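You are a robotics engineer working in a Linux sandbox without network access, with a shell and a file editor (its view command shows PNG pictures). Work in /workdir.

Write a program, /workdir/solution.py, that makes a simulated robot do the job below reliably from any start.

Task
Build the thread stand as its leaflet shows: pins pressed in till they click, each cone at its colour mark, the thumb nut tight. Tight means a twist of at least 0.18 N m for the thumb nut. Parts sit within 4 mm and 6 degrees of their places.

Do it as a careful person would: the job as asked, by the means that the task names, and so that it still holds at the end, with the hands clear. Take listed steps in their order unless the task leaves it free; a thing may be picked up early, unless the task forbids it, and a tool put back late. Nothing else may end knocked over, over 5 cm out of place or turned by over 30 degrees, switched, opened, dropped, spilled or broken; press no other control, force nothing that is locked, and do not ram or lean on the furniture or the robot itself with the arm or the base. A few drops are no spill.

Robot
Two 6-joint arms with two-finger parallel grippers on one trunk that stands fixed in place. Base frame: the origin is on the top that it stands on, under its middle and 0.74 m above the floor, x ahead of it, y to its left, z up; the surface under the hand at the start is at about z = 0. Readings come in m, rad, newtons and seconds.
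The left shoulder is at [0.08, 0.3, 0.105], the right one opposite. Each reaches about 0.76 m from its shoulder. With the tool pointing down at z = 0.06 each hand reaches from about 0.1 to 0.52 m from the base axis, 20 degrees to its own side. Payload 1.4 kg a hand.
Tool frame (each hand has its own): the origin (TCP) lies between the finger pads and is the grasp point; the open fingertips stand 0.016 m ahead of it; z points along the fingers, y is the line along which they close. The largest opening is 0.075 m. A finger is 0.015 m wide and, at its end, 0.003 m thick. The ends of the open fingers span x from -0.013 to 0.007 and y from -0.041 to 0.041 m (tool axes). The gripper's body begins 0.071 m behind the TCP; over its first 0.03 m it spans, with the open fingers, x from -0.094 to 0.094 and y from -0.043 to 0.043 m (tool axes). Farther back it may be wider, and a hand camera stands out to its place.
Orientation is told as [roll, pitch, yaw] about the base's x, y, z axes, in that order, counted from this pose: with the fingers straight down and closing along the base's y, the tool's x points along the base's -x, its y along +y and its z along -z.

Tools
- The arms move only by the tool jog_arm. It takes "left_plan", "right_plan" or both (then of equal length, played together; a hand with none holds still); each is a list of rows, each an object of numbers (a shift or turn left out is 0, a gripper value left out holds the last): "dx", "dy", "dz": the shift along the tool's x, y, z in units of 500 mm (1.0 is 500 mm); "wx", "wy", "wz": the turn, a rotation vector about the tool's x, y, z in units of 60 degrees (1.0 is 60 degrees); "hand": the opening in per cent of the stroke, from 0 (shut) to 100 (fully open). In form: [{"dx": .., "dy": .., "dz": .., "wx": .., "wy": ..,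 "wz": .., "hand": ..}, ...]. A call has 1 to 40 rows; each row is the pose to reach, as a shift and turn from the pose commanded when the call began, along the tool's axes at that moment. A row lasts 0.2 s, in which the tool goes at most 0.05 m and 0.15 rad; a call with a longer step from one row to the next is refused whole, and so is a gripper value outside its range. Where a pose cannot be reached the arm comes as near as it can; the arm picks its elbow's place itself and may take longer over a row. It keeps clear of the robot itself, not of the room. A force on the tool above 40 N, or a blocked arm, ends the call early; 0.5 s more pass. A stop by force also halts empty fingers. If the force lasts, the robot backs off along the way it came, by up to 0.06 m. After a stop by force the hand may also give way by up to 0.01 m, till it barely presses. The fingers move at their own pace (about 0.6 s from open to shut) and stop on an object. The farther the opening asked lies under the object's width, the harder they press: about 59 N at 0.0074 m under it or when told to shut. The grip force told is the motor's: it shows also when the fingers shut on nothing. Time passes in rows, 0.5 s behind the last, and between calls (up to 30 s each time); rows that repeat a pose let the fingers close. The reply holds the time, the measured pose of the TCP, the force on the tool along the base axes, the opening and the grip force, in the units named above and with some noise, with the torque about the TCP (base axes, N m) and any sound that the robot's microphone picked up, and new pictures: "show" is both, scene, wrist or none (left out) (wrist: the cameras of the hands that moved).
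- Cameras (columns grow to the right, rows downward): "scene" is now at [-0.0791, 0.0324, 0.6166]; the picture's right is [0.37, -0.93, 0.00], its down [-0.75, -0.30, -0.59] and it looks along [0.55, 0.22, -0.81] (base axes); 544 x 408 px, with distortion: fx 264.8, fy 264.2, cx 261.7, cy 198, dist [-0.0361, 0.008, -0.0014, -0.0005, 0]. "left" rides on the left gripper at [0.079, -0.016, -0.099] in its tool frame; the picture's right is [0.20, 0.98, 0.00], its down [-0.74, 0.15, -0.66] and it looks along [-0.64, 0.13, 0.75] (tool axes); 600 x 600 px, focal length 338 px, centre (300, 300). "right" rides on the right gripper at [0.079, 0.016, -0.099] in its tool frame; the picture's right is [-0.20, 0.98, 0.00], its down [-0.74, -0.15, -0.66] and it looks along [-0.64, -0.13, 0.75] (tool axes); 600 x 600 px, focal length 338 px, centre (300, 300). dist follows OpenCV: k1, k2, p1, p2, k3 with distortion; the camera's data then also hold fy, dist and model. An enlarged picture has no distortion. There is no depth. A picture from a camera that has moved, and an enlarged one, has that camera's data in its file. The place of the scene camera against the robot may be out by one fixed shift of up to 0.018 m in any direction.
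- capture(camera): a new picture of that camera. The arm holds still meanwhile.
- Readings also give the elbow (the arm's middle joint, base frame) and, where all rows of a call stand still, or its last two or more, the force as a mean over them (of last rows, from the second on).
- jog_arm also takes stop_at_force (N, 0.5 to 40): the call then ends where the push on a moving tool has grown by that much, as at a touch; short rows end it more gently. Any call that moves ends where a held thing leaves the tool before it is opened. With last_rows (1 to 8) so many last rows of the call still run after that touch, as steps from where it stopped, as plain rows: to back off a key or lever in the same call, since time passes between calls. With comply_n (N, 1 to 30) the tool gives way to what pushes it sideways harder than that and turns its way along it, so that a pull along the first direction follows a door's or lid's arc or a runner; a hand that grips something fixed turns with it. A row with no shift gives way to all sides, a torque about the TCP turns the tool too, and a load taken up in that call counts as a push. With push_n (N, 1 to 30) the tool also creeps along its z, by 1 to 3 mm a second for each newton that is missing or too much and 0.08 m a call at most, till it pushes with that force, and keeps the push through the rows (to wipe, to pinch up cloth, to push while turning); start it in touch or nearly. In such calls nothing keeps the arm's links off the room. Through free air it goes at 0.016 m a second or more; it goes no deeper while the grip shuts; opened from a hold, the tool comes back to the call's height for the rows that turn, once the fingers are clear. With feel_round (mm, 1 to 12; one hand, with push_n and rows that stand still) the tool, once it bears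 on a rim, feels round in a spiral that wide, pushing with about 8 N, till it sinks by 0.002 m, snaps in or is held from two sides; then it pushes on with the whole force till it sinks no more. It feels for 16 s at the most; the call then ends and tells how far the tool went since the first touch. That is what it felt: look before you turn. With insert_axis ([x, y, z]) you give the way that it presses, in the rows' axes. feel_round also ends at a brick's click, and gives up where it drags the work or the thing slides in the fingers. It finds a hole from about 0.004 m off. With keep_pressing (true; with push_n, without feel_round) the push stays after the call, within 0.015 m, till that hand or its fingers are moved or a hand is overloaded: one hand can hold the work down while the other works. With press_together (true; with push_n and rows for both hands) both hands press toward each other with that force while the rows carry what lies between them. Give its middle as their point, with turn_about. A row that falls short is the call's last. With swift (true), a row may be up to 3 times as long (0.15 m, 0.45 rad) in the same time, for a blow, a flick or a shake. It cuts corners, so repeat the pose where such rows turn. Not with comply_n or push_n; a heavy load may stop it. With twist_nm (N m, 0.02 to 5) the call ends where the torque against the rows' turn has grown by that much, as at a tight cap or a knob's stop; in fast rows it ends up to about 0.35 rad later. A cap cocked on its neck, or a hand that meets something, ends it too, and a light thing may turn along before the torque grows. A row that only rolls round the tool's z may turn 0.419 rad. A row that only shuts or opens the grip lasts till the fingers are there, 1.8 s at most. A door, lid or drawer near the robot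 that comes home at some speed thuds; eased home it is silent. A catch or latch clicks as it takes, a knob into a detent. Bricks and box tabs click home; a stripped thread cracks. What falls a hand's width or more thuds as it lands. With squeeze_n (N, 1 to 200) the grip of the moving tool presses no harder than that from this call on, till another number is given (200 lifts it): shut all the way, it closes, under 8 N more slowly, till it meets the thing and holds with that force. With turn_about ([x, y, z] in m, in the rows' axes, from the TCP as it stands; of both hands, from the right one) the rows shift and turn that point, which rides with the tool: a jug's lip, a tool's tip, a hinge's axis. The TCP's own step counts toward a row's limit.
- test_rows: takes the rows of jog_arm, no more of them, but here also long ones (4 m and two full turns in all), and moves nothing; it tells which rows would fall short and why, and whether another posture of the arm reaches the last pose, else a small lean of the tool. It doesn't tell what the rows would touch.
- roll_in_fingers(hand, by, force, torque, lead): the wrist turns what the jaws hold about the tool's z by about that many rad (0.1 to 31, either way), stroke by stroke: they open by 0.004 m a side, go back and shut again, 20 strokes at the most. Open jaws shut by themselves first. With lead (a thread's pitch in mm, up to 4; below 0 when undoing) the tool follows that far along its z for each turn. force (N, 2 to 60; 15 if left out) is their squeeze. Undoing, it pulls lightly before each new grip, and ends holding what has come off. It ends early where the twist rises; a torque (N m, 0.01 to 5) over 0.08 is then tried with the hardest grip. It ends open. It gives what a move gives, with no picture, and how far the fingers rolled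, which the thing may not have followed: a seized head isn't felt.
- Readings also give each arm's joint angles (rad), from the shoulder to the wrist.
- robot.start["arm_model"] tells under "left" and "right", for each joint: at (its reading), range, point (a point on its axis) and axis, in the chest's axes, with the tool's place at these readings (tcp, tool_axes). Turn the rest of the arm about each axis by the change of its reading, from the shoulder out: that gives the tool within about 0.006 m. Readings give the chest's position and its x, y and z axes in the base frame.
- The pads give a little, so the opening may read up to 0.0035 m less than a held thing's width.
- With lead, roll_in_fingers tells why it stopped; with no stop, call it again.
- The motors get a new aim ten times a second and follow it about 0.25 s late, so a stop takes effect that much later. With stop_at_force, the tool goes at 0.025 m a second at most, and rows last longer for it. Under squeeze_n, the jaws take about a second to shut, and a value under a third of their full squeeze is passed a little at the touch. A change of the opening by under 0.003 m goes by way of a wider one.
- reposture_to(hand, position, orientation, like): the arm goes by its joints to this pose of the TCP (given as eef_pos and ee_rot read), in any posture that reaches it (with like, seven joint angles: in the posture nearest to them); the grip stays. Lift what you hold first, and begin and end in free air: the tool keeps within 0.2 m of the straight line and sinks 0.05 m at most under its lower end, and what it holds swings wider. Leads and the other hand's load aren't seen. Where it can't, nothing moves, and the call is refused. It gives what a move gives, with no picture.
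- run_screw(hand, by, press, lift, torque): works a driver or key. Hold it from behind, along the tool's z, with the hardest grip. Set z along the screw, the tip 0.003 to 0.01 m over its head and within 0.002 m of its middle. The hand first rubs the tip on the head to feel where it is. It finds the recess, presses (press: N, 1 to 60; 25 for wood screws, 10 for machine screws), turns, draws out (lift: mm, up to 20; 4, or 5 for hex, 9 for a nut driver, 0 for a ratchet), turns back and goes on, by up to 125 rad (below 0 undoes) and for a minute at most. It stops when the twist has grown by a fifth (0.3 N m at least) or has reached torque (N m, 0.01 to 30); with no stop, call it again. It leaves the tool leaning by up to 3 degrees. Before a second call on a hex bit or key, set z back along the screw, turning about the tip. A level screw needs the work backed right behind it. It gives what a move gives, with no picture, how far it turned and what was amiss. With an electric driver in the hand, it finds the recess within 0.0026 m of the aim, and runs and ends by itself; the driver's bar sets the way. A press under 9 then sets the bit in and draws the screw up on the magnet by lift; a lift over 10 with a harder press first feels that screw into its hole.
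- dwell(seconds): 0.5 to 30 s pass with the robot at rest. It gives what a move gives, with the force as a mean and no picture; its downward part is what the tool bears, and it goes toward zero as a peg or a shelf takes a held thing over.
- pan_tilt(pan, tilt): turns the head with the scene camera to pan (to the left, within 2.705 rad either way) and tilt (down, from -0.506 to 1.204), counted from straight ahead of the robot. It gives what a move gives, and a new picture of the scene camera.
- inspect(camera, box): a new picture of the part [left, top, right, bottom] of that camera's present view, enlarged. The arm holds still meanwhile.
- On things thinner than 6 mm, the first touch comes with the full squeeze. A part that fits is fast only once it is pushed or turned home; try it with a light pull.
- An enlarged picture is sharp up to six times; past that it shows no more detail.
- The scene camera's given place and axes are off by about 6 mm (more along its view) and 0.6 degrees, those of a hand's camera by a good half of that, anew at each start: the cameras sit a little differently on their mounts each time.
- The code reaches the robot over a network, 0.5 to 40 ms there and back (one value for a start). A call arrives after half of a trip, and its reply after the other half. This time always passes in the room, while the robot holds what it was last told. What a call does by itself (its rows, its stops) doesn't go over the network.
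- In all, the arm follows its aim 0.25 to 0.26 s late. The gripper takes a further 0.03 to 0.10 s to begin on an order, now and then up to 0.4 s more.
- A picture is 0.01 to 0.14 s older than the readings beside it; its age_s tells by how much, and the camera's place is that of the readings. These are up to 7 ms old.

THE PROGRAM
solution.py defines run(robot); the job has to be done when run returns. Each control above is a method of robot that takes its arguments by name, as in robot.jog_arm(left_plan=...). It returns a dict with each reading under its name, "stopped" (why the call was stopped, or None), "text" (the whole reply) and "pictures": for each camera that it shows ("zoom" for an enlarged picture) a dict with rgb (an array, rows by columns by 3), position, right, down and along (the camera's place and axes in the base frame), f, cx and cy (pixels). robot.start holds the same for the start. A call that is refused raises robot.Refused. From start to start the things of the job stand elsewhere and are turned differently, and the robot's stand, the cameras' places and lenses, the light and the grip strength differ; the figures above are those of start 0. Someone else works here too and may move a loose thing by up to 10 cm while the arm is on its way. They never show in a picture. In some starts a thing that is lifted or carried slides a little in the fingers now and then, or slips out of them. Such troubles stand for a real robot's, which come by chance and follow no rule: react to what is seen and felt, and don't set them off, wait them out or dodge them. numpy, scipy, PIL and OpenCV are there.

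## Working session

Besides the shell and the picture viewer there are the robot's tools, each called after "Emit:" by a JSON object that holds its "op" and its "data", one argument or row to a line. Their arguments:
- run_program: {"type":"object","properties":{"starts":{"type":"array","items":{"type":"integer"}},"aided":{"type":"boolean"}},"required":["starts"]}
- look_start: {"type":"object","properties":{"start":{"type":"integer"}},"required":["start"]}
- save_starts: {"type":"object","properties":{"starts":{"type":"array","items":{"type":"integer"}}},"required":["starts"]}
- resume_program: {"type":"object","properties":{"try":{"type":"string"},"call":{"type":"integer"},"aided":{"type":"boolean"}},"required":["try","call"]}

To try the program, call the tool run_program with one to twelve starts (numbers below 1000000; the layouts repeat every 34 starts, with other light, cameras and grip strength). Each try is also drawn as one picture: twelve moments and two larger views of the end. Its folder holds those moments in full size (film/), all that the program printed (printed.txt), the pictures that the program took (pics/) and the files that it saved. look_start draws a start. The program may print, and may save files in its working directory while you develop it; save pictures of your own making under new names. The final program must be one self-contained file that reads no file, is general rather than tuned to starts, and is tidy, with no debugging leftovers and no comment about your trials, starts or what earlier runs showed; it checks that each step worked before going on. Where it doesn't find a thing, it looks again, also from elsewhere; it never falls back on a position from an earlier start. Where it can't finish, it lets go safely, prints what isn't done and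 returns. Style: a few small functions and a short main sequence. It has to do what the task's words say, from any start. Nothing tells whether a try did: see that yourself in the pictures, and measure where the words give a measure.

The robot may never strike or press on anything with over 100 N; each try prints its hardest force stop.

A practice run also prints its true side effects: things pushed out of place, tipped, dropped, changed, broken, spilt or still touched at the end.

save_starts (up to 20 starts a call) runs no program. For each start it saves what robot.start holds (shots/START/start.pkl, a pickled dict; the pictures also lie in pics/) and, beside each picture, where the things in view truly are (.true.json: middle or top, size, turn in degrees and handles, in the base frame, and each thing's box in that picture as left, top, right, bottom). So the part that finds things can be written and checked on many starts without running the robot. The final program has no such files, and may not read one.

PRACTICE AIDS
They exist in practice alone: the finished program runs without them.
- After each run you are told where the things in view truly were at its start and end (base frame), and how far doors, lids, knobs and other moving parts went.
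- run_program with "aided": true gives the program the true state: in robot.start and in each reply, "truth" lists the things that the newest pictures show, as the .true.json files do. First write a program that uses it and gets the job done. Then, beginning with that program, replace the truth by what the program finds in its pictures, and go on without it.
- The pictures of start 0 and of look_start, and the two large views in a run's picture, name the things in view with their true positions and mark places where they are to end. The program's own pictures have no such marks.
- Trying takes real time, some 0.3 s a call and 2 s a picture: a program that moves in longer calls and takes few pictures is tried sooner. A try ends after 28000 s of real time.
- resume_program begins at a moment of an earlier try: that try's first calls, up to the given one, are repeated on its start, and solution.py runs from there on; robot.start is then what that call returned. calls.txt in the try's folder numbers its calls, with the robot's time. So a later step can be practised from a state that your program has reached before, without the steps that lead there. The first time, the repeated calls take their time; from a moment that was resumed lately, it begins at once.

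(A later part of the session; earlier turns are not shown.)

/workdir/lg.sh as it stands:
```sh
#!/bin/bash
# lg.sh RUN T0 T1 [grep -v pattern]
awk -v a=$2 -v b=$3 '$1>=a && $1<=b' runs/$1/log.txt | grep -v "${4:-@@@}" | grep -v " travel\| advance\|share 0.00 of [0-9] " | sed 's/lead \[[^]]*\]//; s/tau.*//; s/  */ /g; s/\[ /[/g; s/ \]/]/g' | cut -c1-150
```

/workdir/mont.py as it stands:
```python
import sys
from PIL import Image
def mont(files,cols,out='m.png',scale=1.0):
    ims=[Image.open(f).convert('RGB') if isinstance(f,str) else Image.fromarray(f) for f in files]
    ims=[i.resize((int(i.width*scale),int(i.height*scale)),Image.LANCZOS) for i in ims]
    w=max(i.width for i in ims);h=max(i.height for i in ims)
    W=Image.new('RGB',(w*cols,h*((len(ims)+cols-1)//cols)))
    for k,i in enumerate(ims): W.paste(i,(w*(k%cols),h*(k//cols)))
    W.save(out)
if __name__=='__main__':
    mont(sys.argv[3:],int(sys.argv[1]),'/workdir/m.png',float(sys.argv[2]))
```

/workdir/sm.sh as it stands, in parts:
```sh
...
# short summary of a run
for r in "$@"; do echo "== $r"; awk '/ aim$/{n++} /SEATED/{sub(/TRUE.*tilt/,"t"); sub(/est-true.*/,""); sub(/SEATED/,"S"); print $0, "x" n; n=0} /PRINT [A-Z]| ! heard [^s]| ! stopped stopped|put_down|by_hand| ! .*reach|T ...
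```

View /workdir/m.png

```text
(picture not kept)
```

```bash
cd /workdir; ./lg.sh 017_start5 210 424 "approach\|aim\|push\|see#\|enter\|hover\|slide\|FAIL\|reach\|grasp\|let_go" | sed 's/TRUE//; s/est-true/e/; s/offset/o/' | cut -c1-105 | head -50
```

```text
 211.2 fit bar
 214.5 o [-0.9 -8.5 47.4] rot [-0.6 -0.4 1.]  [357. 255. 264.] tilt 5 yaw -88.0 e [1.3 1. -0.5]
 219.1 o [0.2 -2.5 30.8] rot [-0.3 -0. -0.6]  [364. 254. 247.] tilt 6 yaw -89.0 e [0.4 1.1 -0.2]
 223.6 o [0.1 -0.4 27.7] rot [0.2 0.1 -0.2]  [366. 254. 243.] tilt 6 yaw -88.0 e [0.4 1.3 0.6]
 229.6 o [0.1 -0.8 0.8] rot [0.1 0.2 -0.2]  [366. 254. 217.] tilt 6 yaw -88.0 e [0.6 1.4 -0.2]
 229.6 lower
 234.8 SEATED bar [-0.4 0. 2.5]  [363. 255. 217.] tilt 4 yaw -90.0 e [4.9 0.6 1.]
 234.8 PRINT Trouble with the bar: the bar doesn't sit in its place.
 234.8 get_clear
 234.8 search
 234.8 take left bar
 258.2 shut w 7.0 58.2
 260.8 fit bar
 262.0 o [3.7 3.9 41.4] rot [1.1 0.4 -4.]  [370. 251. 258.] tilt 1 yaw -91.0 e [1. 1. -0.8]
 266.8 o [2.6 -0.1 25.5] rot [0.4 -0.1 -0.9]  [365. 251. 243.] tilt 0 yaw -88.0 e [2.3 1.8 -1.8]
 271.3 o [-0.1 0.2 28.7] rot [-0.2 0.1 -0.]  [365. 254. 247.] tilt 1 yaw -87.0 e [2.4 1.6 -2.6]
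 280.2 height 16.4
 280.2 o [-1.7 -0.2 16.2] rot [-0.7 0. 0.4]  [364. 255. 236.] tilt 1 yaw -87.0 e [3. 2.3 -4.1]
 286.8 o [0.7 0.3 26.7] rot [0.1 0. -0.4]  [364. 252. 246.] tilt 0 yaw -87.0 e [3.5 2.8 -3.5]
 295.7 height 16.4
 295.7 o [-2.7 2.2 15.1] rot [0.7 -0.8 1.2]  [364. 255. 236.] tilt 1 yaw -87.0 e [5.4 3.3 -5.1]
 302.2 o [-0.5 -3.3 37.4] rot [4.1 -0. -0.1]  [362. 254. 255.] tilt 0 yaw -87.0 e [2.1 1.9 -1.9]
 307.4 o [-0.2 -0.3 29.] rot [-0.1 0. -0.2]  [364. 253. 248.] tilt 5 yaw -87.0 e [3.1 2.9 -3.3]
 317.3 height 15.5
 317.3 o [-5.8 -2.7 18.9] rot [-2.7 0.2 0.]  [363. 254. 236.] tilt 6 yaw -87.0 e [1.3 7.4 -1.5]
 324.6 o [1.4 2. 24.3] rot [0.9 -0.4 0.1]  [369. 248. 241.] tilt 2 yaw -87.0 e [0.7 6.5 -1.1]
 334.5 height 4.1
 334.5 o [1.3 6.6 1.2] rot [0.6 -1.3 1.5]  [368. 251. 223.] tilt 3 yaw -87.0 e [6.6 3.8 -6.1]
 342.8 o [0.6 -4. 30.4] rot [0.5 0.6 -1.3]  [360. 252. 249.] tilt 4 yaw -88.0 e [3.4 2.9 -3.]
 347.7 o [-6.8 -1.4 27.5] rot [-0.4 0.4 -0.2]  [365. 254. 244.] tilt 4 yaw -87.0 e [0.6 8.4 -0.9]
 352.6 o [5.7 -1.2 28.8] rot [0.4 0.1 -0.7]  [366. 248. 245.] tilt 3 yaw -87.0 e [0.6 2. -0.7]
 362.5 height 5.2
 362.5 o [-6. 0.1 7.4] rot [-1.9 0.1 0.7]  [367. 257. 223.] tilt 4 yaw -86.0 e [0.5 4.8 -0.1]
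 370.8 o [3. -0.5 25.4] rot [1.9 -0.5 -0.2]  [366. 251. 242.] tilt 2 yaw -87.0 e [1.4 1.8 -1.2]
 375.8 o [-0.5 -0.8 27.7] rot [0.5 0.1 0.2]  [365. 254. 245.] tilt 4 yaw -87.0 e [1.8 2.3 -2.]
 385.6 height 17.3
 385.6 o [-9.9 -0.7 18.7] rot [-2.1 0.1 0.5]  [363. 255. 236.] tilt 5 yaw -87.0 e [3.3 10.8 -1.9]
 392.9 o [10.4 -1.7 26.8] rot [1.1 -0.6 -0.4]  [365. 243. 244.] tilt 3 yaw -87.0 e [1.6 2.4 -1.9]
 397.9 o [-3.3 -0.8 29.7] rot [-0.4 0.2 0.3]  [366. 254. 245.] tilt 3 yaw -87.0 e [0.6 5.1 0.]
 403.0 o [4.2 -0.7 27.8] rot [-0.4 0.2 0.1]  [368. 251. 243.] tilt 3 yaw -87.0 e [-0.7 0.7 -0.]
 412.9 height -0.5
 412.9 o [-4.1 1.7 -0.2] rot [-1.4 -0.1 0.2]  [368. 254. 216.] tilt 2 yaw -87.0 e [1.6 6.3 -0.9]
 412.9 lower
 418.2 height 0.4
 423.1 SEATED bar [0. 0. -1.2]  [368. 255. 216.] tilt 0 yaw -86.0 e [0.7 1.1 -2.]
 423.1 do_step nut
 423.1 take left nut
```

```bash
cd /workdir && ./lg.sh 017_start5 190 224 "approach\|aim\|push\|enter\|hover\|base\|rack\|mast\|offset" | cut -c1-90 | tail -16; ./lg.sh 017_start5 347 348 "approach\|base\|offset"; B=runs/017_start5/ov; N=$(grep "^ *347.7.*see#.*bar" $B/../log.txt | head -1 | sed 's/.*see#\([0-9]*\).*/\1/'); M=$(grep "^ *219.1.*see#.*bar" $B/../log.txt | head -1 | sed 's/.*see#\([0-9]*\).*/\1/'); python3 mont.py 3 0.8 $(printf "$B/%03d.jpg " $((M-3)) $M $((M+1)) $N $((N+1)) $((N+2)))
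```

```text
 195.9 see#71 right bar share 0.97 of 61 d [-0.9 1.2 -4.9 -1.7 0.4 -0.2]
 199.8 see#72 right bar share 1.00 of 61 d [0.4 1.4 -0.6 -0.9 -0.1 -0.1]
 202.1 slide [4.9 19.9 -3.9] miss [0.8 -0.4 -0.4] F [-3.7 -7. -3.6] w 32.4
 202.1 grasp right bar
 203.1 shut w 7.0 58.3
 207.0 see#73 right bar share 0.96 of 31 d [0. 3.1 -2.7 -3.3 -0.3 -2.]
 207.0 take right bar
 211.2 fit bar
 214.5 see#74 right bar share 1.00 of 29 d [0.2 1. -0.1 -0.5 0.1 0.6]
 214.5 see#75 scene bar share 0.85 of 89 d [1.4 -6. 1.1 -0.4 0.3 0.7]
 219.1 see#76 right bar share 1.00 of 29 d [0.1 0.1 0.1 -0.4 0. 0.]
 219.1 see#77 scene bar share 0.86 of 94 d [-0. -1.6 -0. 0. -0.1 0.1]
 223.6 see#78 right bar share 0.97 of 29 d [0. 0. 0. -0.2 0. 0.]
 223.6 see#79 scene bar share 0.87 of 94 d [-0.1 -0.6 -0.2 0.1 -0.1 0.]
 347.7 see#118 left mast share 0.73 of 73 d [-0.8 0.1 -0.9 -0.1 -0. 0.2]
 347.7 see#118 left bar share 0.97 of 30 d [0.1 -0.1 -0. 0.4 0.1 -0.]
 347.7 see#119 scene mast share 0.84 of 73 d [0. -0. -0. -0. 0. 0.]
 347.7 see#119 scene bar share 0.86 of 110 d [-0.6 0.6 -0.1 -0. 0. -0.2]
 347.7 see#120 right mast share 0.61 of 67 d [-0.1 0. -0. -0. 0. -0.]
 347.7 see#120 right bar share 0.52 of 107 d [5.8 0.9 0.9 -1.3 0.1 0.2]
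```

View /workdir/m.png

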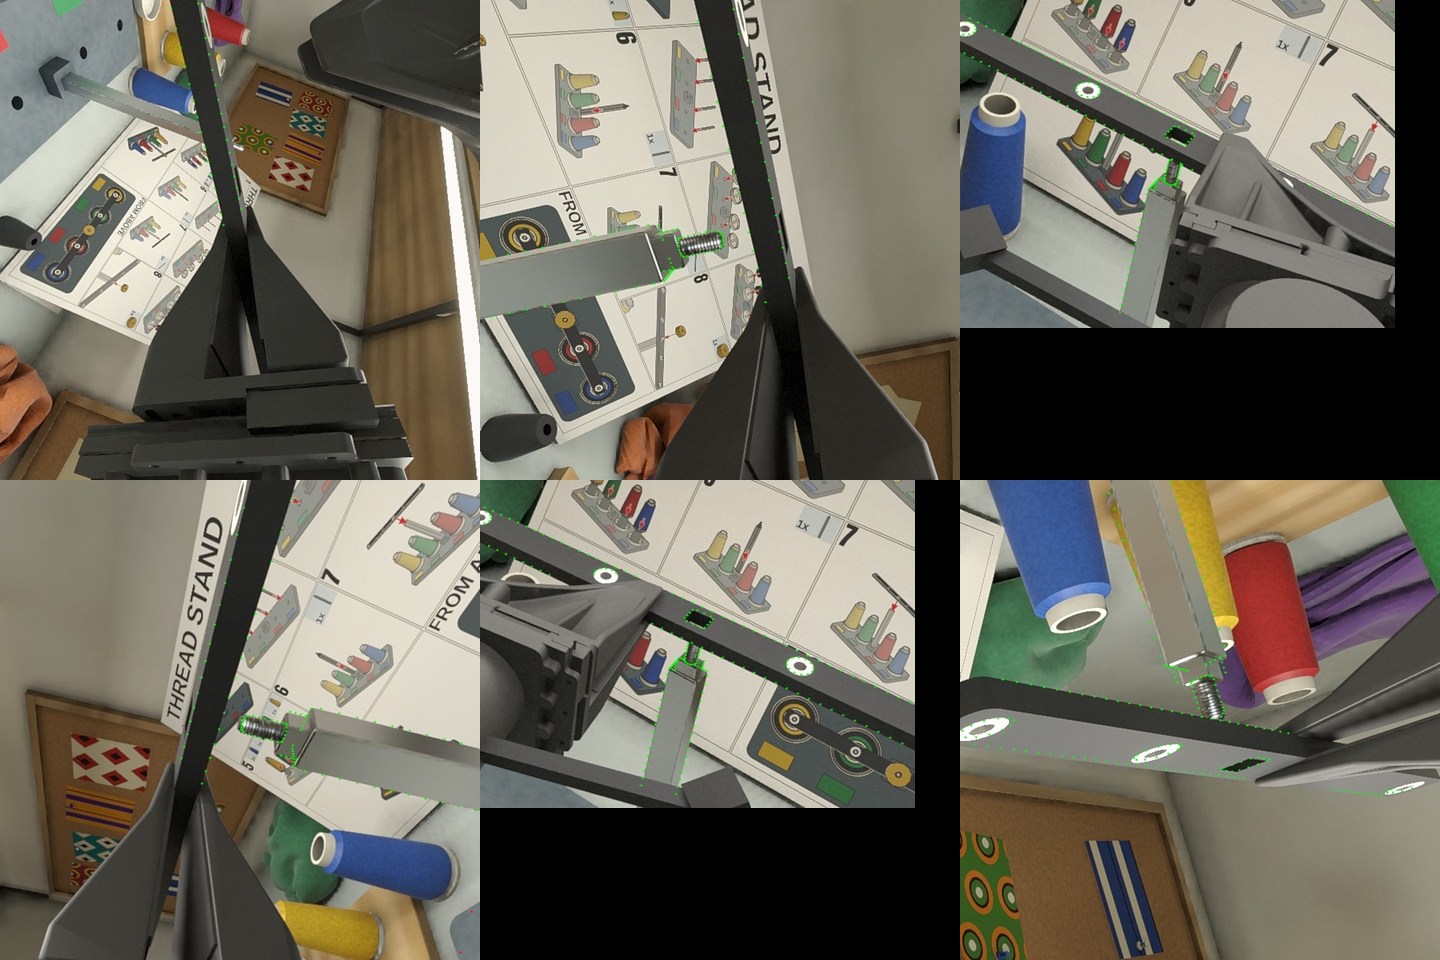

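```bash
cd /workdir; wc -l src/*.py dev/*.py; cat src/10_geometry.py src/20_solids.py src/25_parts.py
```

```text
   217 src/10_geometry.py
    58 src/20_solids.py
   191 src/25_parts.py
   136 src/30_belief.py
   159 src/35_vision.py
   152 src/40_world.py
   234 src/45_arm.py
    87 src/50_grips.py
   276 src/55_finding.py
   224 src/60_handling.py
   191 src/70_fitting.py
   132 src/80_main.py
    49 src/exp0.py
    18 src/kin0.py
    28 src/kin1.py
    16 dev/strip.py
    46 dev/t1.py
    10 dev/t2.py
    10 dev/t3.py
     9 dev/top.py
   115 dev/trace.py
  2358 total
"""Builds the thread stand: pins, dishes, holders, cones, mast, guide bar and thumb nut, in the leaflet's order.

The arms are soft and their readings are off, so every picture feeds one Kalman filter that holds the errors of
the arms and cameras together with the poses of the parts. Poses are 4 x 4 matrices; units are m, rad and N.
"""
from collections import namedtuple
from contextlib import suppress
from functools import cache, cached_property

import cv2
import numpy as np
from numpy.linalg import inv, norm
from scipy.optimize import linear_sum_assignment
from scipy.sparse.csgraph import dijkstra
from scipy.spatial.transform import Rotation

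MM = 1e-3
DEG = np.pi / 180
UP = np.array([0.0, 0.0, 1.0])
DOWN = np.diag([-1.0, 1.0, -1.0])


class Failed(Exception):
    """A step did not work out."""


class Stopped(Failed):
    """A move ended early."""


# ---------------------------------------------------------------- geometry

def turn(axis, angle):
    """Rotation matrices about a coordinate axis, for one angle or many."""
    angle = np.asarray(angle, float)
    i, j = (axis + 1) % 3, (axis + 2) % 3
    R = np.zeros(angle.shape + (3, 3))
    R[..., axis, axis] = 1
    R[..., i, i] = R[..., j, j] = np.cos(angle)
    R[..., j, i] = np.sin(angle)
    R[..., i, j] = -np.sin(angle)
    return R


def pose(p=(0, 0, 0), R=np.eye(3)):
    p = np.asarray(p, float)
    T = np.zeros(np.broadcast_shapes(p.shape[:-1], R.shape[:-2]) + (4, 4))
    T[..., :3, :3], T[..., :3, 3], T[..., 3, 3] = R, p, 1
    return T


def spin(angle):
    return pose(R=turn(2, angle))


def shifted(T, shift):
    return pose(T[..., :3, 3] + shift, T[..., :3, :3])


def nudge(x):
    """The pose for a six-vector of shift and rotation vector."""
    x = np.asarray(x, float)
    R = Rotation.from_rotvec(x[..., 3:].reshape(-1, 3)).as_matrix()
    return pose(x[..., :3], R.reshape(x.shape[:-1] + (3, 3)))


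def six(T):
    """The six-vector of a pose; undoes nudge."""
    w = Rotation.from_matrix(T[..., :3, :3].reshape(-1, 3, 3)).as_rotvec()
    return np.concatenate([T[..., :3, 3], w.reshape(T.shape[:-2] + (3,))], -1)


def carry(T, points):
    """Points (N x 3) taken through one pose or many."""
    return np.asarray(points, float) @ np.swapaxes(T[..., :3, :3], -1, -2) + T[..., None, :3, 3]


def point(T, p):
    return T[..., :3, :3] @ np.asarray(p, float) + T[..., :3, 3]


def unit(v):
    return v / np.maximum(norm(v, axis=-1, keepdims=True), 1e-12)


def wrap(angle, period=2 * np.pi):
    return (angle + period / 2) % period - period / 2


def heading(v):
    return np.arctan2(v[..., 1], v[..., 0])


def tilt(T):
    return np.arccos(np.clip(T[..., 2, 2], -1, 1))


def between(A, B, shares):
    """Poses on the straight way from A to B."""
    return A @ nudge(np.outer(shares, six(inv(A) @ B)))


@cache
def ring(count):
    angles = np.arange(count) * 2 * np.pi / count
    return np.c_[np.cos(angles), np.sin(angles), np.zeros(count)]


# ---------------------------------------------------------------- the arm's make

SIDE = {"left": 1, "right": -1}
OTHER = {"left": "right", "right": "left"}
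UPPER_ARM, FOREARM, WRIST, TOOL = 0.264, np.array([0.245, 0, 0.06]), 0.074, np.array([0.044, 0, 0.1663])
LOWEST = np.array([-2.58, -1.535, 0.45, -1.535, -1.40, -2.059])
HIGHEST = np.array([2.58, 2.059, 3.054, 1.535, 1.40, 2.059])
STROKE = 0.075


def shoulder(hand):
    return np.array([0.06, 0.3 * SIDE[hand], 0.105])


def chain(hand, q):
    """Tool pose, joint places and joint axes for joint angles (..., 6)."""
    q = np.asarray(q, float)
    R0 = turn(2, q[..., 0])
    R1 = R0 @ turn(1, q[..., 1])
    R2 = R1 @ turn(1, q[..., 2] - np.pi / 2)
    R3 = R2 @ turn(1, q[..., 3] - np.pi / 2)
    R = R3 @ turn(0, q[..., 4]) @ DOWN @ turn(2, q[..., 5])
    p1 = shoulder(hand) + 0.02 * R0[..., 0]
    p2 = p1 + UPPER_ARM * R1[..., 2]
    p3 = p2 + R2 @ FOREARM
    p4 = p3 - WRIST * R3[..., 2]
    places = np.stack([p1 - 0.02 * R0[..., 0], p1, p2, p3, p4, p4], -2)
    axes = np.stack([R0[..., 2], R0[..., 1], R0[..., 1], R0[..., 1], R3[..., 0], R[..., 2]], -2)
    return pose(p4 + R @ TOOL, R), places, axes


def forward(hand, q):
    return chain(hand, q)[0]


def jacobian(hand, q):
    T, places, axes = chain(hand, q)
    return np.vstack([np.cross(axes, T[:3, 3] - places).T, axes.T])


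def inverse(hand, T):
    """Joint angles for tool poses; a pose out of reach gives an elbow angle outside its range."""
    R = T[..., :3, :3]
    w = T[..., :3, 3] - R @ TOOL - shoulder(hand)
    swing = heading(w)
    local = turn(2, -swing) @ R
    sway = np.arcsin(np.clip(local[..., 1, 2], -1, 1))
    pitch = np.arctan2(-local[..., 0, 2], -local[..., 2, 2])
    roll = heading((np.swapaxes(turn(1, pitch) @ turn(0, sway) @ DOWN, -1, -2) @ local)[..., 0])
    out = np.hypot(w[..., 0], w[..., 1]) - 0.02 + WRIST * np.sin(pitch)
    high = w[..., 2] + WRIST * np.cos(pitch)
    fore = norm(FOREARM)
    bend = np.arccos(np.clip((out ** 2 + high ** 2 - UPPER_ARM ** 2 - fore ** 2) / (2 * UPPER_ARM * fore), -1, 1))
    lift = np.arctan2(out, high) - np.arctan2(fore * np.sin(bend), UPPER_ARM + fore * np.cos(bend))
    elbow = bend + np.arctan2(FOREARM[2], FOREARM[0])
    return np.stack([swing, lift, elbow, pitch + np.pi - lift - elbow, sway, roll], -1)


def leeway(q):
    """How far the joints are from the ends of their ranges, and the wrist from the arm's upright axis."""
    a, b, c = np.moveaxis(np.cumsum(q[..., 1:4], -1), -1, 0)
    out = 0.02 + UPPER_ARM * np.sin(a) + FOREARM[0] * np.sin(b) - FOREARM[2] * np.cos(b) + WRIST * np.sin(c)
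    return np.minimum(np.minimum(q - LOWEST, HIGHEST - q).min(-1), (out - 0.07) * 6)


def weight_torques(T, places, axes):
    """Rough torques of the arm's own weight about its joints."""
    middles = np.concatenate([(places[..., 1:5, :] + places[..., 2:6, :]) / 2,
                              point(T, [-0.03, 0, -0.09])[..., None, :]], -2)
    weights = np.triu(np.ones((6, 5)), -1) * [12.7, 9.8, 4.4, 3.4, 6.9]
    levers = weights @ middles - weights.sum(1)[:, None] * places
    return (np.cross(levers, -UP) * axes).sum(-1)


def finger_balls():
    """Balls (x, y, z, radius) that fill the finger on the +y side of the shut gripper."""
    balls = []
    for z, thick, back, count in ((14.3, 3.4, -7, 3), (8, 5, -12, 3), (0, 7, -20, 4), (-10, 9, -29, 4),
                                  (-22, 13, -39, 4), (-36, 19, -52, 4), (-52, 26, -70, 4), (-66, 30, -97, 5)):
        balls += [(x, thick / 2, z, thick / 2) for x in np.linspace(8 - thick * 0.45, back + thick * 0.45, count)]
    return np.array(balls) * MM


FINGER_BALLS = finger_balls()
BODY_BALLS = np.array([(x, y, -81, 14) for x in (-84, -64, -44, -24, -4) for y in (-33, -11, 11, 33)]
                      + [(-44, 0, -115, 33), (-44, 0, -145, 33), (-84, 0, -103, 20)]) * MM
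CAMERA_BALLS = np.array([(0, 5, -124, 11), (20, 8, -121, 11), (40, 11, -119, 11), (60, 14, -116, 11),
                         (87, 17, -110, 23)]) * MM
LINK_RADII = np.array([48, 48, 48, 48, 62, 44, 40, 40, 40, 40, 46, 42, 48]) * MM


def hand_balls(hand, width):
    finger = FINGER_BALLS + [0, width / 2, 0, 0]
    return np.vstack([finger, finger * [1, -1, 1, 1], BODY_BALLS, CAMERA_BALLS * [1, -SIDE[hand], 1, 1]])


def arm_balls(hand, q, width, load=None):
    """Centres (..., N, 3) and radii of balls that fill the links, then the hand, then its load."""
    T, places, axes = chain(hand, q)
    p1, p2, p3, p4 = (places[..., k, :] for k in (1, 2, 3, 4))
    links = [p1 + (p2 - p1) * share for share in (0.1, 0.32, 0.55, 0.78, 1)]
    links += [p2 + (p3 - p2) * share for share in (0.22, 0.38, 0.54, 0.7, 0.85, 1)]
    links += [p4, p4 + 0.066 * axes[..., 4, :]]
    local = hand_balls(hand, width)
    if load is not None:
        local = np.vstack([local, load])
    return np.concatenate([np.stack(links, -2), carry(T, local[:, :3])], -2), np.r_[LINK_RADII, local[:, 3]]


# ---------------------------------------------------------------- solids, each as 14 planes that face outward

def frustum(z0, r0, z1, r1):
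    normals = unit(ring(12) + UP * (r0 - r1) / (z1 - z0))
    sides = np.c_[normals, -(normals * (ring(12) * r0 + UP * z0)).sum(1) * MM]
    return np.vstack([sides, [0, 0, 1, -z1 * MM], [0, 0, -1, z0 * MM]])


def wrapped(corners, normals):
    normals = unit(np.resize(np.array(normals, float), (14, 3)))
    return np.c_[normals, -(normals @ np.transpose(corners)).max(1) * MM]


def block(xs, ys, zs):
    return wrapped([(x, y, z) for x in xs for y in ys for z in zs], np.vstack([ring(8), ring(4) + UP, UP, -UP]))


def placed(solids, T):
    return np.asarray(solids) @ inv(T)


def distance(points, solids):
    """Distance of points (..., 3) from the nearest solid, below zero inside."""
    flat = points.reshape(-1, 3).astype("f4")
    planes = solids.transpose(1, 0, 2).reshape(-1, 4).astype("f4")
    depths = planes[:, :3] @ flat.T + planes[:, 3:]
    return depths.reshape(14, len(solids), -1).max(0).min(0).reshape(points.shape[:-1])


def hidden(eye, points, solids, grown=0.0):
    """Which points lie behind a solid as seen from the eye."""
    at_eye = (solids[..., :3] @ eye + solids[..., 3] - grown)[..., None].astype("f4")
    rate = solids[..., :3].astype("f4") @ (points - eye).T.astype("f4") + 1e-12
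    near = ~((at_eye[..., 0] > 0) & ((at_eye + rate).min(2, initial=1) > 0)).any(1)
    at_eye, rate = at_eye[near], rate[near]
    share = -at_eye / rate
    enter = np.where(rate < 0, share, 0).max(1)
    leave = np.where(rate > 0, share, 1).min(1)
    return (np.maximum(enter, 0) < np.minimum(leave, 1)).any(0)


def sight_gap(eye, points, centres, radii):
    """By how much the lines of sight to points (N x 3) clear balls (..., M, 3)."""
    rays = points - eye
    along = np.clip((centres - eye) @ unit(rays).T, 0, norm(rays, axis=1))
    square = ((centres - eye) ** 2).sum(-1)[..., None] - 2 * along * ((centres - eye) @ unit(rays).T) + along ** 2
    return (np.sqrt(np.maximum(square, 0)) - radii[:, None]).min(-2)


def hand_solids(width):
    """The fingers and the gripper's body in the tool frame."""
    corners = np.array([(7, 0, 16), (7, 3, 16), (-6, 0, 16), (-6, 3, 16), (9, 0, -68), (9, 27, -68),
                        (-84, 0, -68), (-84, 34, -68)]) + [0, width / 2 / MM, 0]
    normals = np.array([(1, 0, 0.024), (0, -1, 0), (0, 1, 0.286), (0.07, 1, 0.286), (-1, 0, 0.93), UP, -UP])
    return np.array([wrapped(corners * [1, side, 1], normals * [1, side, 1]) for side in (1, -1)]
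                    + [block((-97, 9), (-48, 48), (-170, -62))])


# ---------------------------------------------------------------- the parts' make (lengths in the tables are mm)

# How the inside of an edge differs from its outside: weights on log red, log green, log blue and saturation.
DARK, LIGHT, VIVID, ANY = (-.33, -.33, -.33, 0), (.33, .33, .33, 0), (0, 0, 0, .6), (0, 0, 0, 0)
BRASS, WOOD = (.1, -.2, -.6, 0), (.5, 0, -.6, 0)
THREAD = {"yellow": (.3, .3, -.6, .1), "green": (-.5, .5, 0, .1), "red": (.6, -.6, 0, .1), "blue": (-.5, -.1, .6, .1)}

BASE_TOP, SOCKET_TOP, RACK_TOP, BOARD_TOP = 0.018, 0.035, 0.016, 0.012
HOLES = (-0.13, -0.052, 0.052, 0.13)
MARK_Y = -0.051
RACK_PINS = [(0.035, y, 0.004) for y in (0.05, 0, -0.05, -0.1)]
RACK_MAST, RACK_BAR = (0.11, -0.085, 0.004), (0, 0.102, 0.024)


def edge(points, along, inward, shade):
    """Rows of edge points: place, direction along the edge, direction to its inside, and the shade."""
    rows = np.empty((len(points), 13))
    rows[:, :3], rows[:, 3:6], rows[:, 6:9], rows[:, 9:] = points * MM, along, inward, shade
    return rows


def line_edge(a, b, inward, shade, count):
    return edge(a + np.outer((np.arange(count) + 0.5) / max(count, 1), np.subtract(b, a)), unit(np.subtract(b, a)), inward, shade)


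def circle_edge(centre, radius, shade, count, inward=-1, upward=0):
    return edge(centre + radius * ring(count), ring(count)[:, (1, 0, 2)] * (-1, 1, 0), inward * ring(count) + upward * UP, shade)


def bore(eye, radius, height, count, least_slope=0.25):
    """The end of a dark bore along the axis that faces the eye."""
    end = UP * height * (eye[2] > 0)
    return circle_edge(end, radius, DARK, count * (abs(unit(eye - end * MM)[2]) > least_slope))


def oblong_edge(centre, half_x, half_y, shade, count_x, count_y, corner=0):
    rows = []
    for s in (1, -1):
        rows.append(line_edge(np.add(centre, (corner - half_x, s * half_y, 0)),
                              np.add(centre, (half_x - corner, s * half_y, 0)), (0, -s, 0), shade, count_x))
        rows.append(line_edge(np.add(centre, (s * half_x, corner - half_y, 0)),
                              np.add(centre, (s * half_x, half_y - corner, 0)), (-s, 0, 0), shade, count_y))
    return np.vstack(rows)


def turned_outline(eye, profile, shade, step, count=24):
    """Outline of a convex turned body, whose profile lists (z, radius), as seen from the eye."""
    eye = eye / MM
    full = np.array([(profile[0][0], 0)] + list(profile) + [(profile[-1][0], 0)], float)
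    slopes = unit(np.diff(full, axis=0))
    facing = [dz * (ring(count) @ eye - r) - dr * (eye[2] - z) > 0 for (z, r), (dz, dr) in zip(full, slopes)]
    rows = []
    for k, (z, r) in enumerate(profile):
        dz, dr = slopes[k] + slopes[k + 1]
        rows.append(circle_edge(UP * z, r, shade, count, -dz, dr)[facing[k] != facing[k + 1]])
    for (z0, r0), (z1, r1), (dz, dr) in zip(profile, profile[1:], slopes[1:]):
        cosine = (r0 + dr / dz * (eye[2] - z0)) / max(norm(eye[:2]), 1e-6)
        if abs(cosine) < 1:
            for side in (1, -1):
                out = turn(2, heading(eye) + side * np.arccos(cosine))[:, 0]
                rows.append(line_edge(out * r0 + UP * z0, out * r1 + UP * z1, -out, shade, int((z1 - z0) / step) + 1))
    return np.vstack(rows)


def block_outline(eye, centre, half, shade, counts):
    """Outline of a block as seen from the eye."""
    rows, axes = [], np.diag(half).astype(float)
    for k in range(3):
        for a in (axes[k - 1], -axes[k - 1]):
            for b in (axes[k - 2], -axes[k - 2]):
                middle = centre + a + b
                if ((eye / MM - middle) @ a > 0) != ((eye / MM - middle) @ b > 0):
                    rows.append(line_edge(middle - axes[k], middle + axes[k], -unit(a) - unit(b), shade, counts[k]))
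    return np.vstack(rows)


def finger_edges(width):
    """Outline of the open fingers in the tool frame, as their own camera sees it."""
    corners = np.array([(7.4, 11.4, -25.4), (7.4, 7.8, -17.4), (6.8, 5.9, -9.4), (6.7, 2.9, 8.6), (6.9, 1.9, 13),
                        (6.4, 1.2, 14.4), (5.3, -0.25, 14.9), (-4.7, -0.3, 14.9), (-12.1, -0.3, 6.6),
                        (-19, -0.3, -1.4), (-32.8, 0.6, -17.4), (-54, 1.9, -41.4)]) + [0, width / 2 / MM, 0]
    inward = np.repeat([(0, -1, 0), (-1, 0, -1), (0, 1, 0)], [4, 2, 5], axis=0)
    return np.vstack([line_edge(a * side, b * side, to * side, DARK, int(2 + norm(a - b) / 5))
                      for side in ([1, 1, 1], [1, -1, 1]) for a, b, to in zip(corners, corners[1:], inward)])


def base_edges(eye, colour):
    rows = [oblong_edge((0, 0, 35), 8.2, 6.2, DARK, 4, 3)]
    for x in np.array(HOLES) / MM:
        rows += [circle_edge((x, 0, 18), 6.2, DARK, 16), oblong_edge((x, MARK_Y / MM, 18), 20, 10, VIVID, 7, 4)]
    rim = oblong_edge((0, -8, 18), 165, 60, DARK, 20, 6, corner=14)
    return rows + [rim[((eye - rim[:, :3]) * rim[:, 6:9]).sum(1) > 0.02]]


def rack_edges(eye, colour):
    return [block_outline(eye, (0, 0, 8), (145, 125, 8), WOOD, (30, 26, 0))] + [
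        circle_edge((x / MM, y / MM, 16), 6.3, DARK, 10) for x, y, _ in RACK_PINS]


def board_edges(eye, colour):
    return [block_outline(eye, (0, 0, 6), (130, 125, 6), WOOD, (26, 26, 0))]


def pin_edges(eye, colour):
    return [turned_outline(eye, [(0, 5), (1, 6), (12, 6)], DARK, 1.5, 40),
            turned_outline(eye, [(12, 4), (88, 4), (96, 2)], ANY, 3, 0)]


def dish_edges(eye, colour):
    count = 56 * (eye[2] - 0.013 > 0.15 * norm(eye))
    return [turned_outline(eye, [(0, 29), (13, 29)], ANY, 4, 40), bore(eye, 4.6, 3.5, 16, 0.45),
            circle_edge(UP * 13, 29, LIGHT, count), circle_edge(UP * 13, 26.5, LIGHT, count, 1)]


def holder_edges(eye, colour):
    return [turned_outline(eye, [(0, 17.5), (10.5, 17.4), (40, 11.8)], DARK, 2, 56), bore(eye, 4.55, 40, 24)]


def cone_edges(eye, colour):
    rows = [turned_outline(eye, [(6, 22), (9.5, 24.5), (97.5, 18.8), (103, 14)], THREAD[colour], 3, 36),
            circle_edge(UP * 103, 14, THREAD[colour], 20, 1, -1),
            turned_outline(eye, [(0, 24.5), (2.5, 24.5)], ANY, 4, 32),
            turned_outline(eye, [(100, 14.2), (110, 13.5)], ANY, 4, 20)]
    if eye[2] - 0.11 > 0.1 * norm(eye):
        rows.append(circle_edge(UP * 110, 11, DARK, 20))
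    if eye[2] < -0.1 * norm(eye):
        rows.append(circle_edge(UP * 0, 18, DARK, 28))
    return rows


def mast_edges(eye, colour):
    return [block_outline(eye, (0, 0, 102.5), (8, 6, 102.5), ANY, (10, 8, 34)),
            block_outline(eye, (0, 0, 208.5), (5, 5, 3.5), ANY, (0, 0, 4)),
            turned_outline(eye, [(212, 3), (223.5, 3), (225, 2)], ANY, 2, 16)]


def bar_edges(eye, colour):
    face, count = 8 * (eye[2] > 0), int(abs(eye[2]) > 0.2 * norm(eye))
    rows = [block_outline(eye, (0, 0, 4), (136, 9, 4), DARK, (50, 0, 0)), oblong_edge(UP * face, 5.4, 5.4, DARK, 3 * count, 4 * count)]
    return rows + [circle_edge((x / MM, 0, face), 6, LIGHT, 12 * count) for x in HOLES]


def nut_edges(eye, colour):
    wheel, collar = (turned_outline(eye, [(low, r), (high, r)], BRASS, 2, 4 * round(r)) for low, high, r in ((5, 15, 13.8), (0, 5, 7)))
    return [wheel, collar[collar[:, 2] < 0.004], bore(eye, 3.2, 15, 24)]


def column(heights, radii):
    return [(0, 0, z, r) for z, r in np.broadcast(heights, radii)]


# For each kind: its edges, the solids that hold it and balls (x, y, z, radius) that fill it.
KINDS = {
    "base": (base_edges, [block((-165, 165), (-68, 52), (0, 18)), block((-15, 15), (-14, 14), (18, 35))],
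             [(x, -8, 10, 60) for x in (-120, 0, 120)]),
    "rack": (rack_edges, [block((-145, 145), (-125, 125), (0, 16))]
             + [block((x - 6, x + 6), (84, 120), (16, 24)) for x in (-90, 90)], column(8, 180)),
    "board": (board_edges, [block((-130, 130), (-125, 125), (0, 12))], column(6, 160)),
    "pin": (pin_edges, [frustum(0, 6, 12, 6), frustum(12, 4, 96, 4)], column(np.linspace(6, 91, 11), 5)),
    "dish": (dish_edges, [frustum(0, 29, 13, 29)], [(x, y, 6.5, 6.5) for x, y, _ in 23 * ring(16)]),
    "holder": (holder_edges, [frustum(0, 17.5, 10, 17.4), frustum(10, 17.4, 40, 11.8)], [(x, y, 7, 7) for x, y, _ in 11 * ring(8)] + column(28, 14)),
    "cone": (cone_edges, [frustum(0, 25, 98, 18.8), frustum(98, 14.4, 110, 13.6)],
             [(x, y, 9, 9) for x, y, _ in 17 * ring(8)] + column([26, 46, 65, 82, 97], [24, 23, 21.5, 20, 17])),
    "mast": (mast_edges, [block((-8, 8), (-6, 6), (0, 205)), frustum(205, 3, 225, 3)],
             column(np.linspace(9, 217, 17), 9)),
    "bar": (bar_edges, [block((-142, 142), (-9, 9), (0, 8))],
            [(x, y, 4, 5) for x in np.linspace(-138, 138, 21) for y in (-5, 5)]),
    "nut": (nut_edges, [frustum(5, 14, 15, 14)], [(x, y, 7.5, 7.5) for x, y, _ in 7 * ring(6)]),
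}


class Part:
    """A thing of the job. Its pose is kept in the frame of its parent: the room (None), a hand or another part."""

    def __init__(self, kind, colour=None):
        self.kind, self.colour = kind, colour
        self.name = f"{colour} {kind}" if colour else kind
        self.solids = np.array(KINDS[kind][1])
        self.balls = np.array(KINDS[kind][2], float) * MM
        self.middle = (self.balls[:, :3].min(0) + self.balls[:, :3].max(0)) / 2
        self.size = (norm(self.balls[:, :3] - self.middle, axis=1) + self.balls[:, 3]).max()
        self.parent, self.anchor, self.astray, self.fitted = None, np.eye(4), False, False

    def edges(self, eye):
        """The edge rows that the part doesn't hide itself, for an eye given in the part's frame."""
        rows = np.vstack(KINDS[self.kind][0](eye, self.colour))
        if self.kind == "dish":
            return rows
        return rows[~hidden(eye, rows[:, :3] + 0.003 * unit(eye - rows[:, :3]), self.solids, -0.001)]
```

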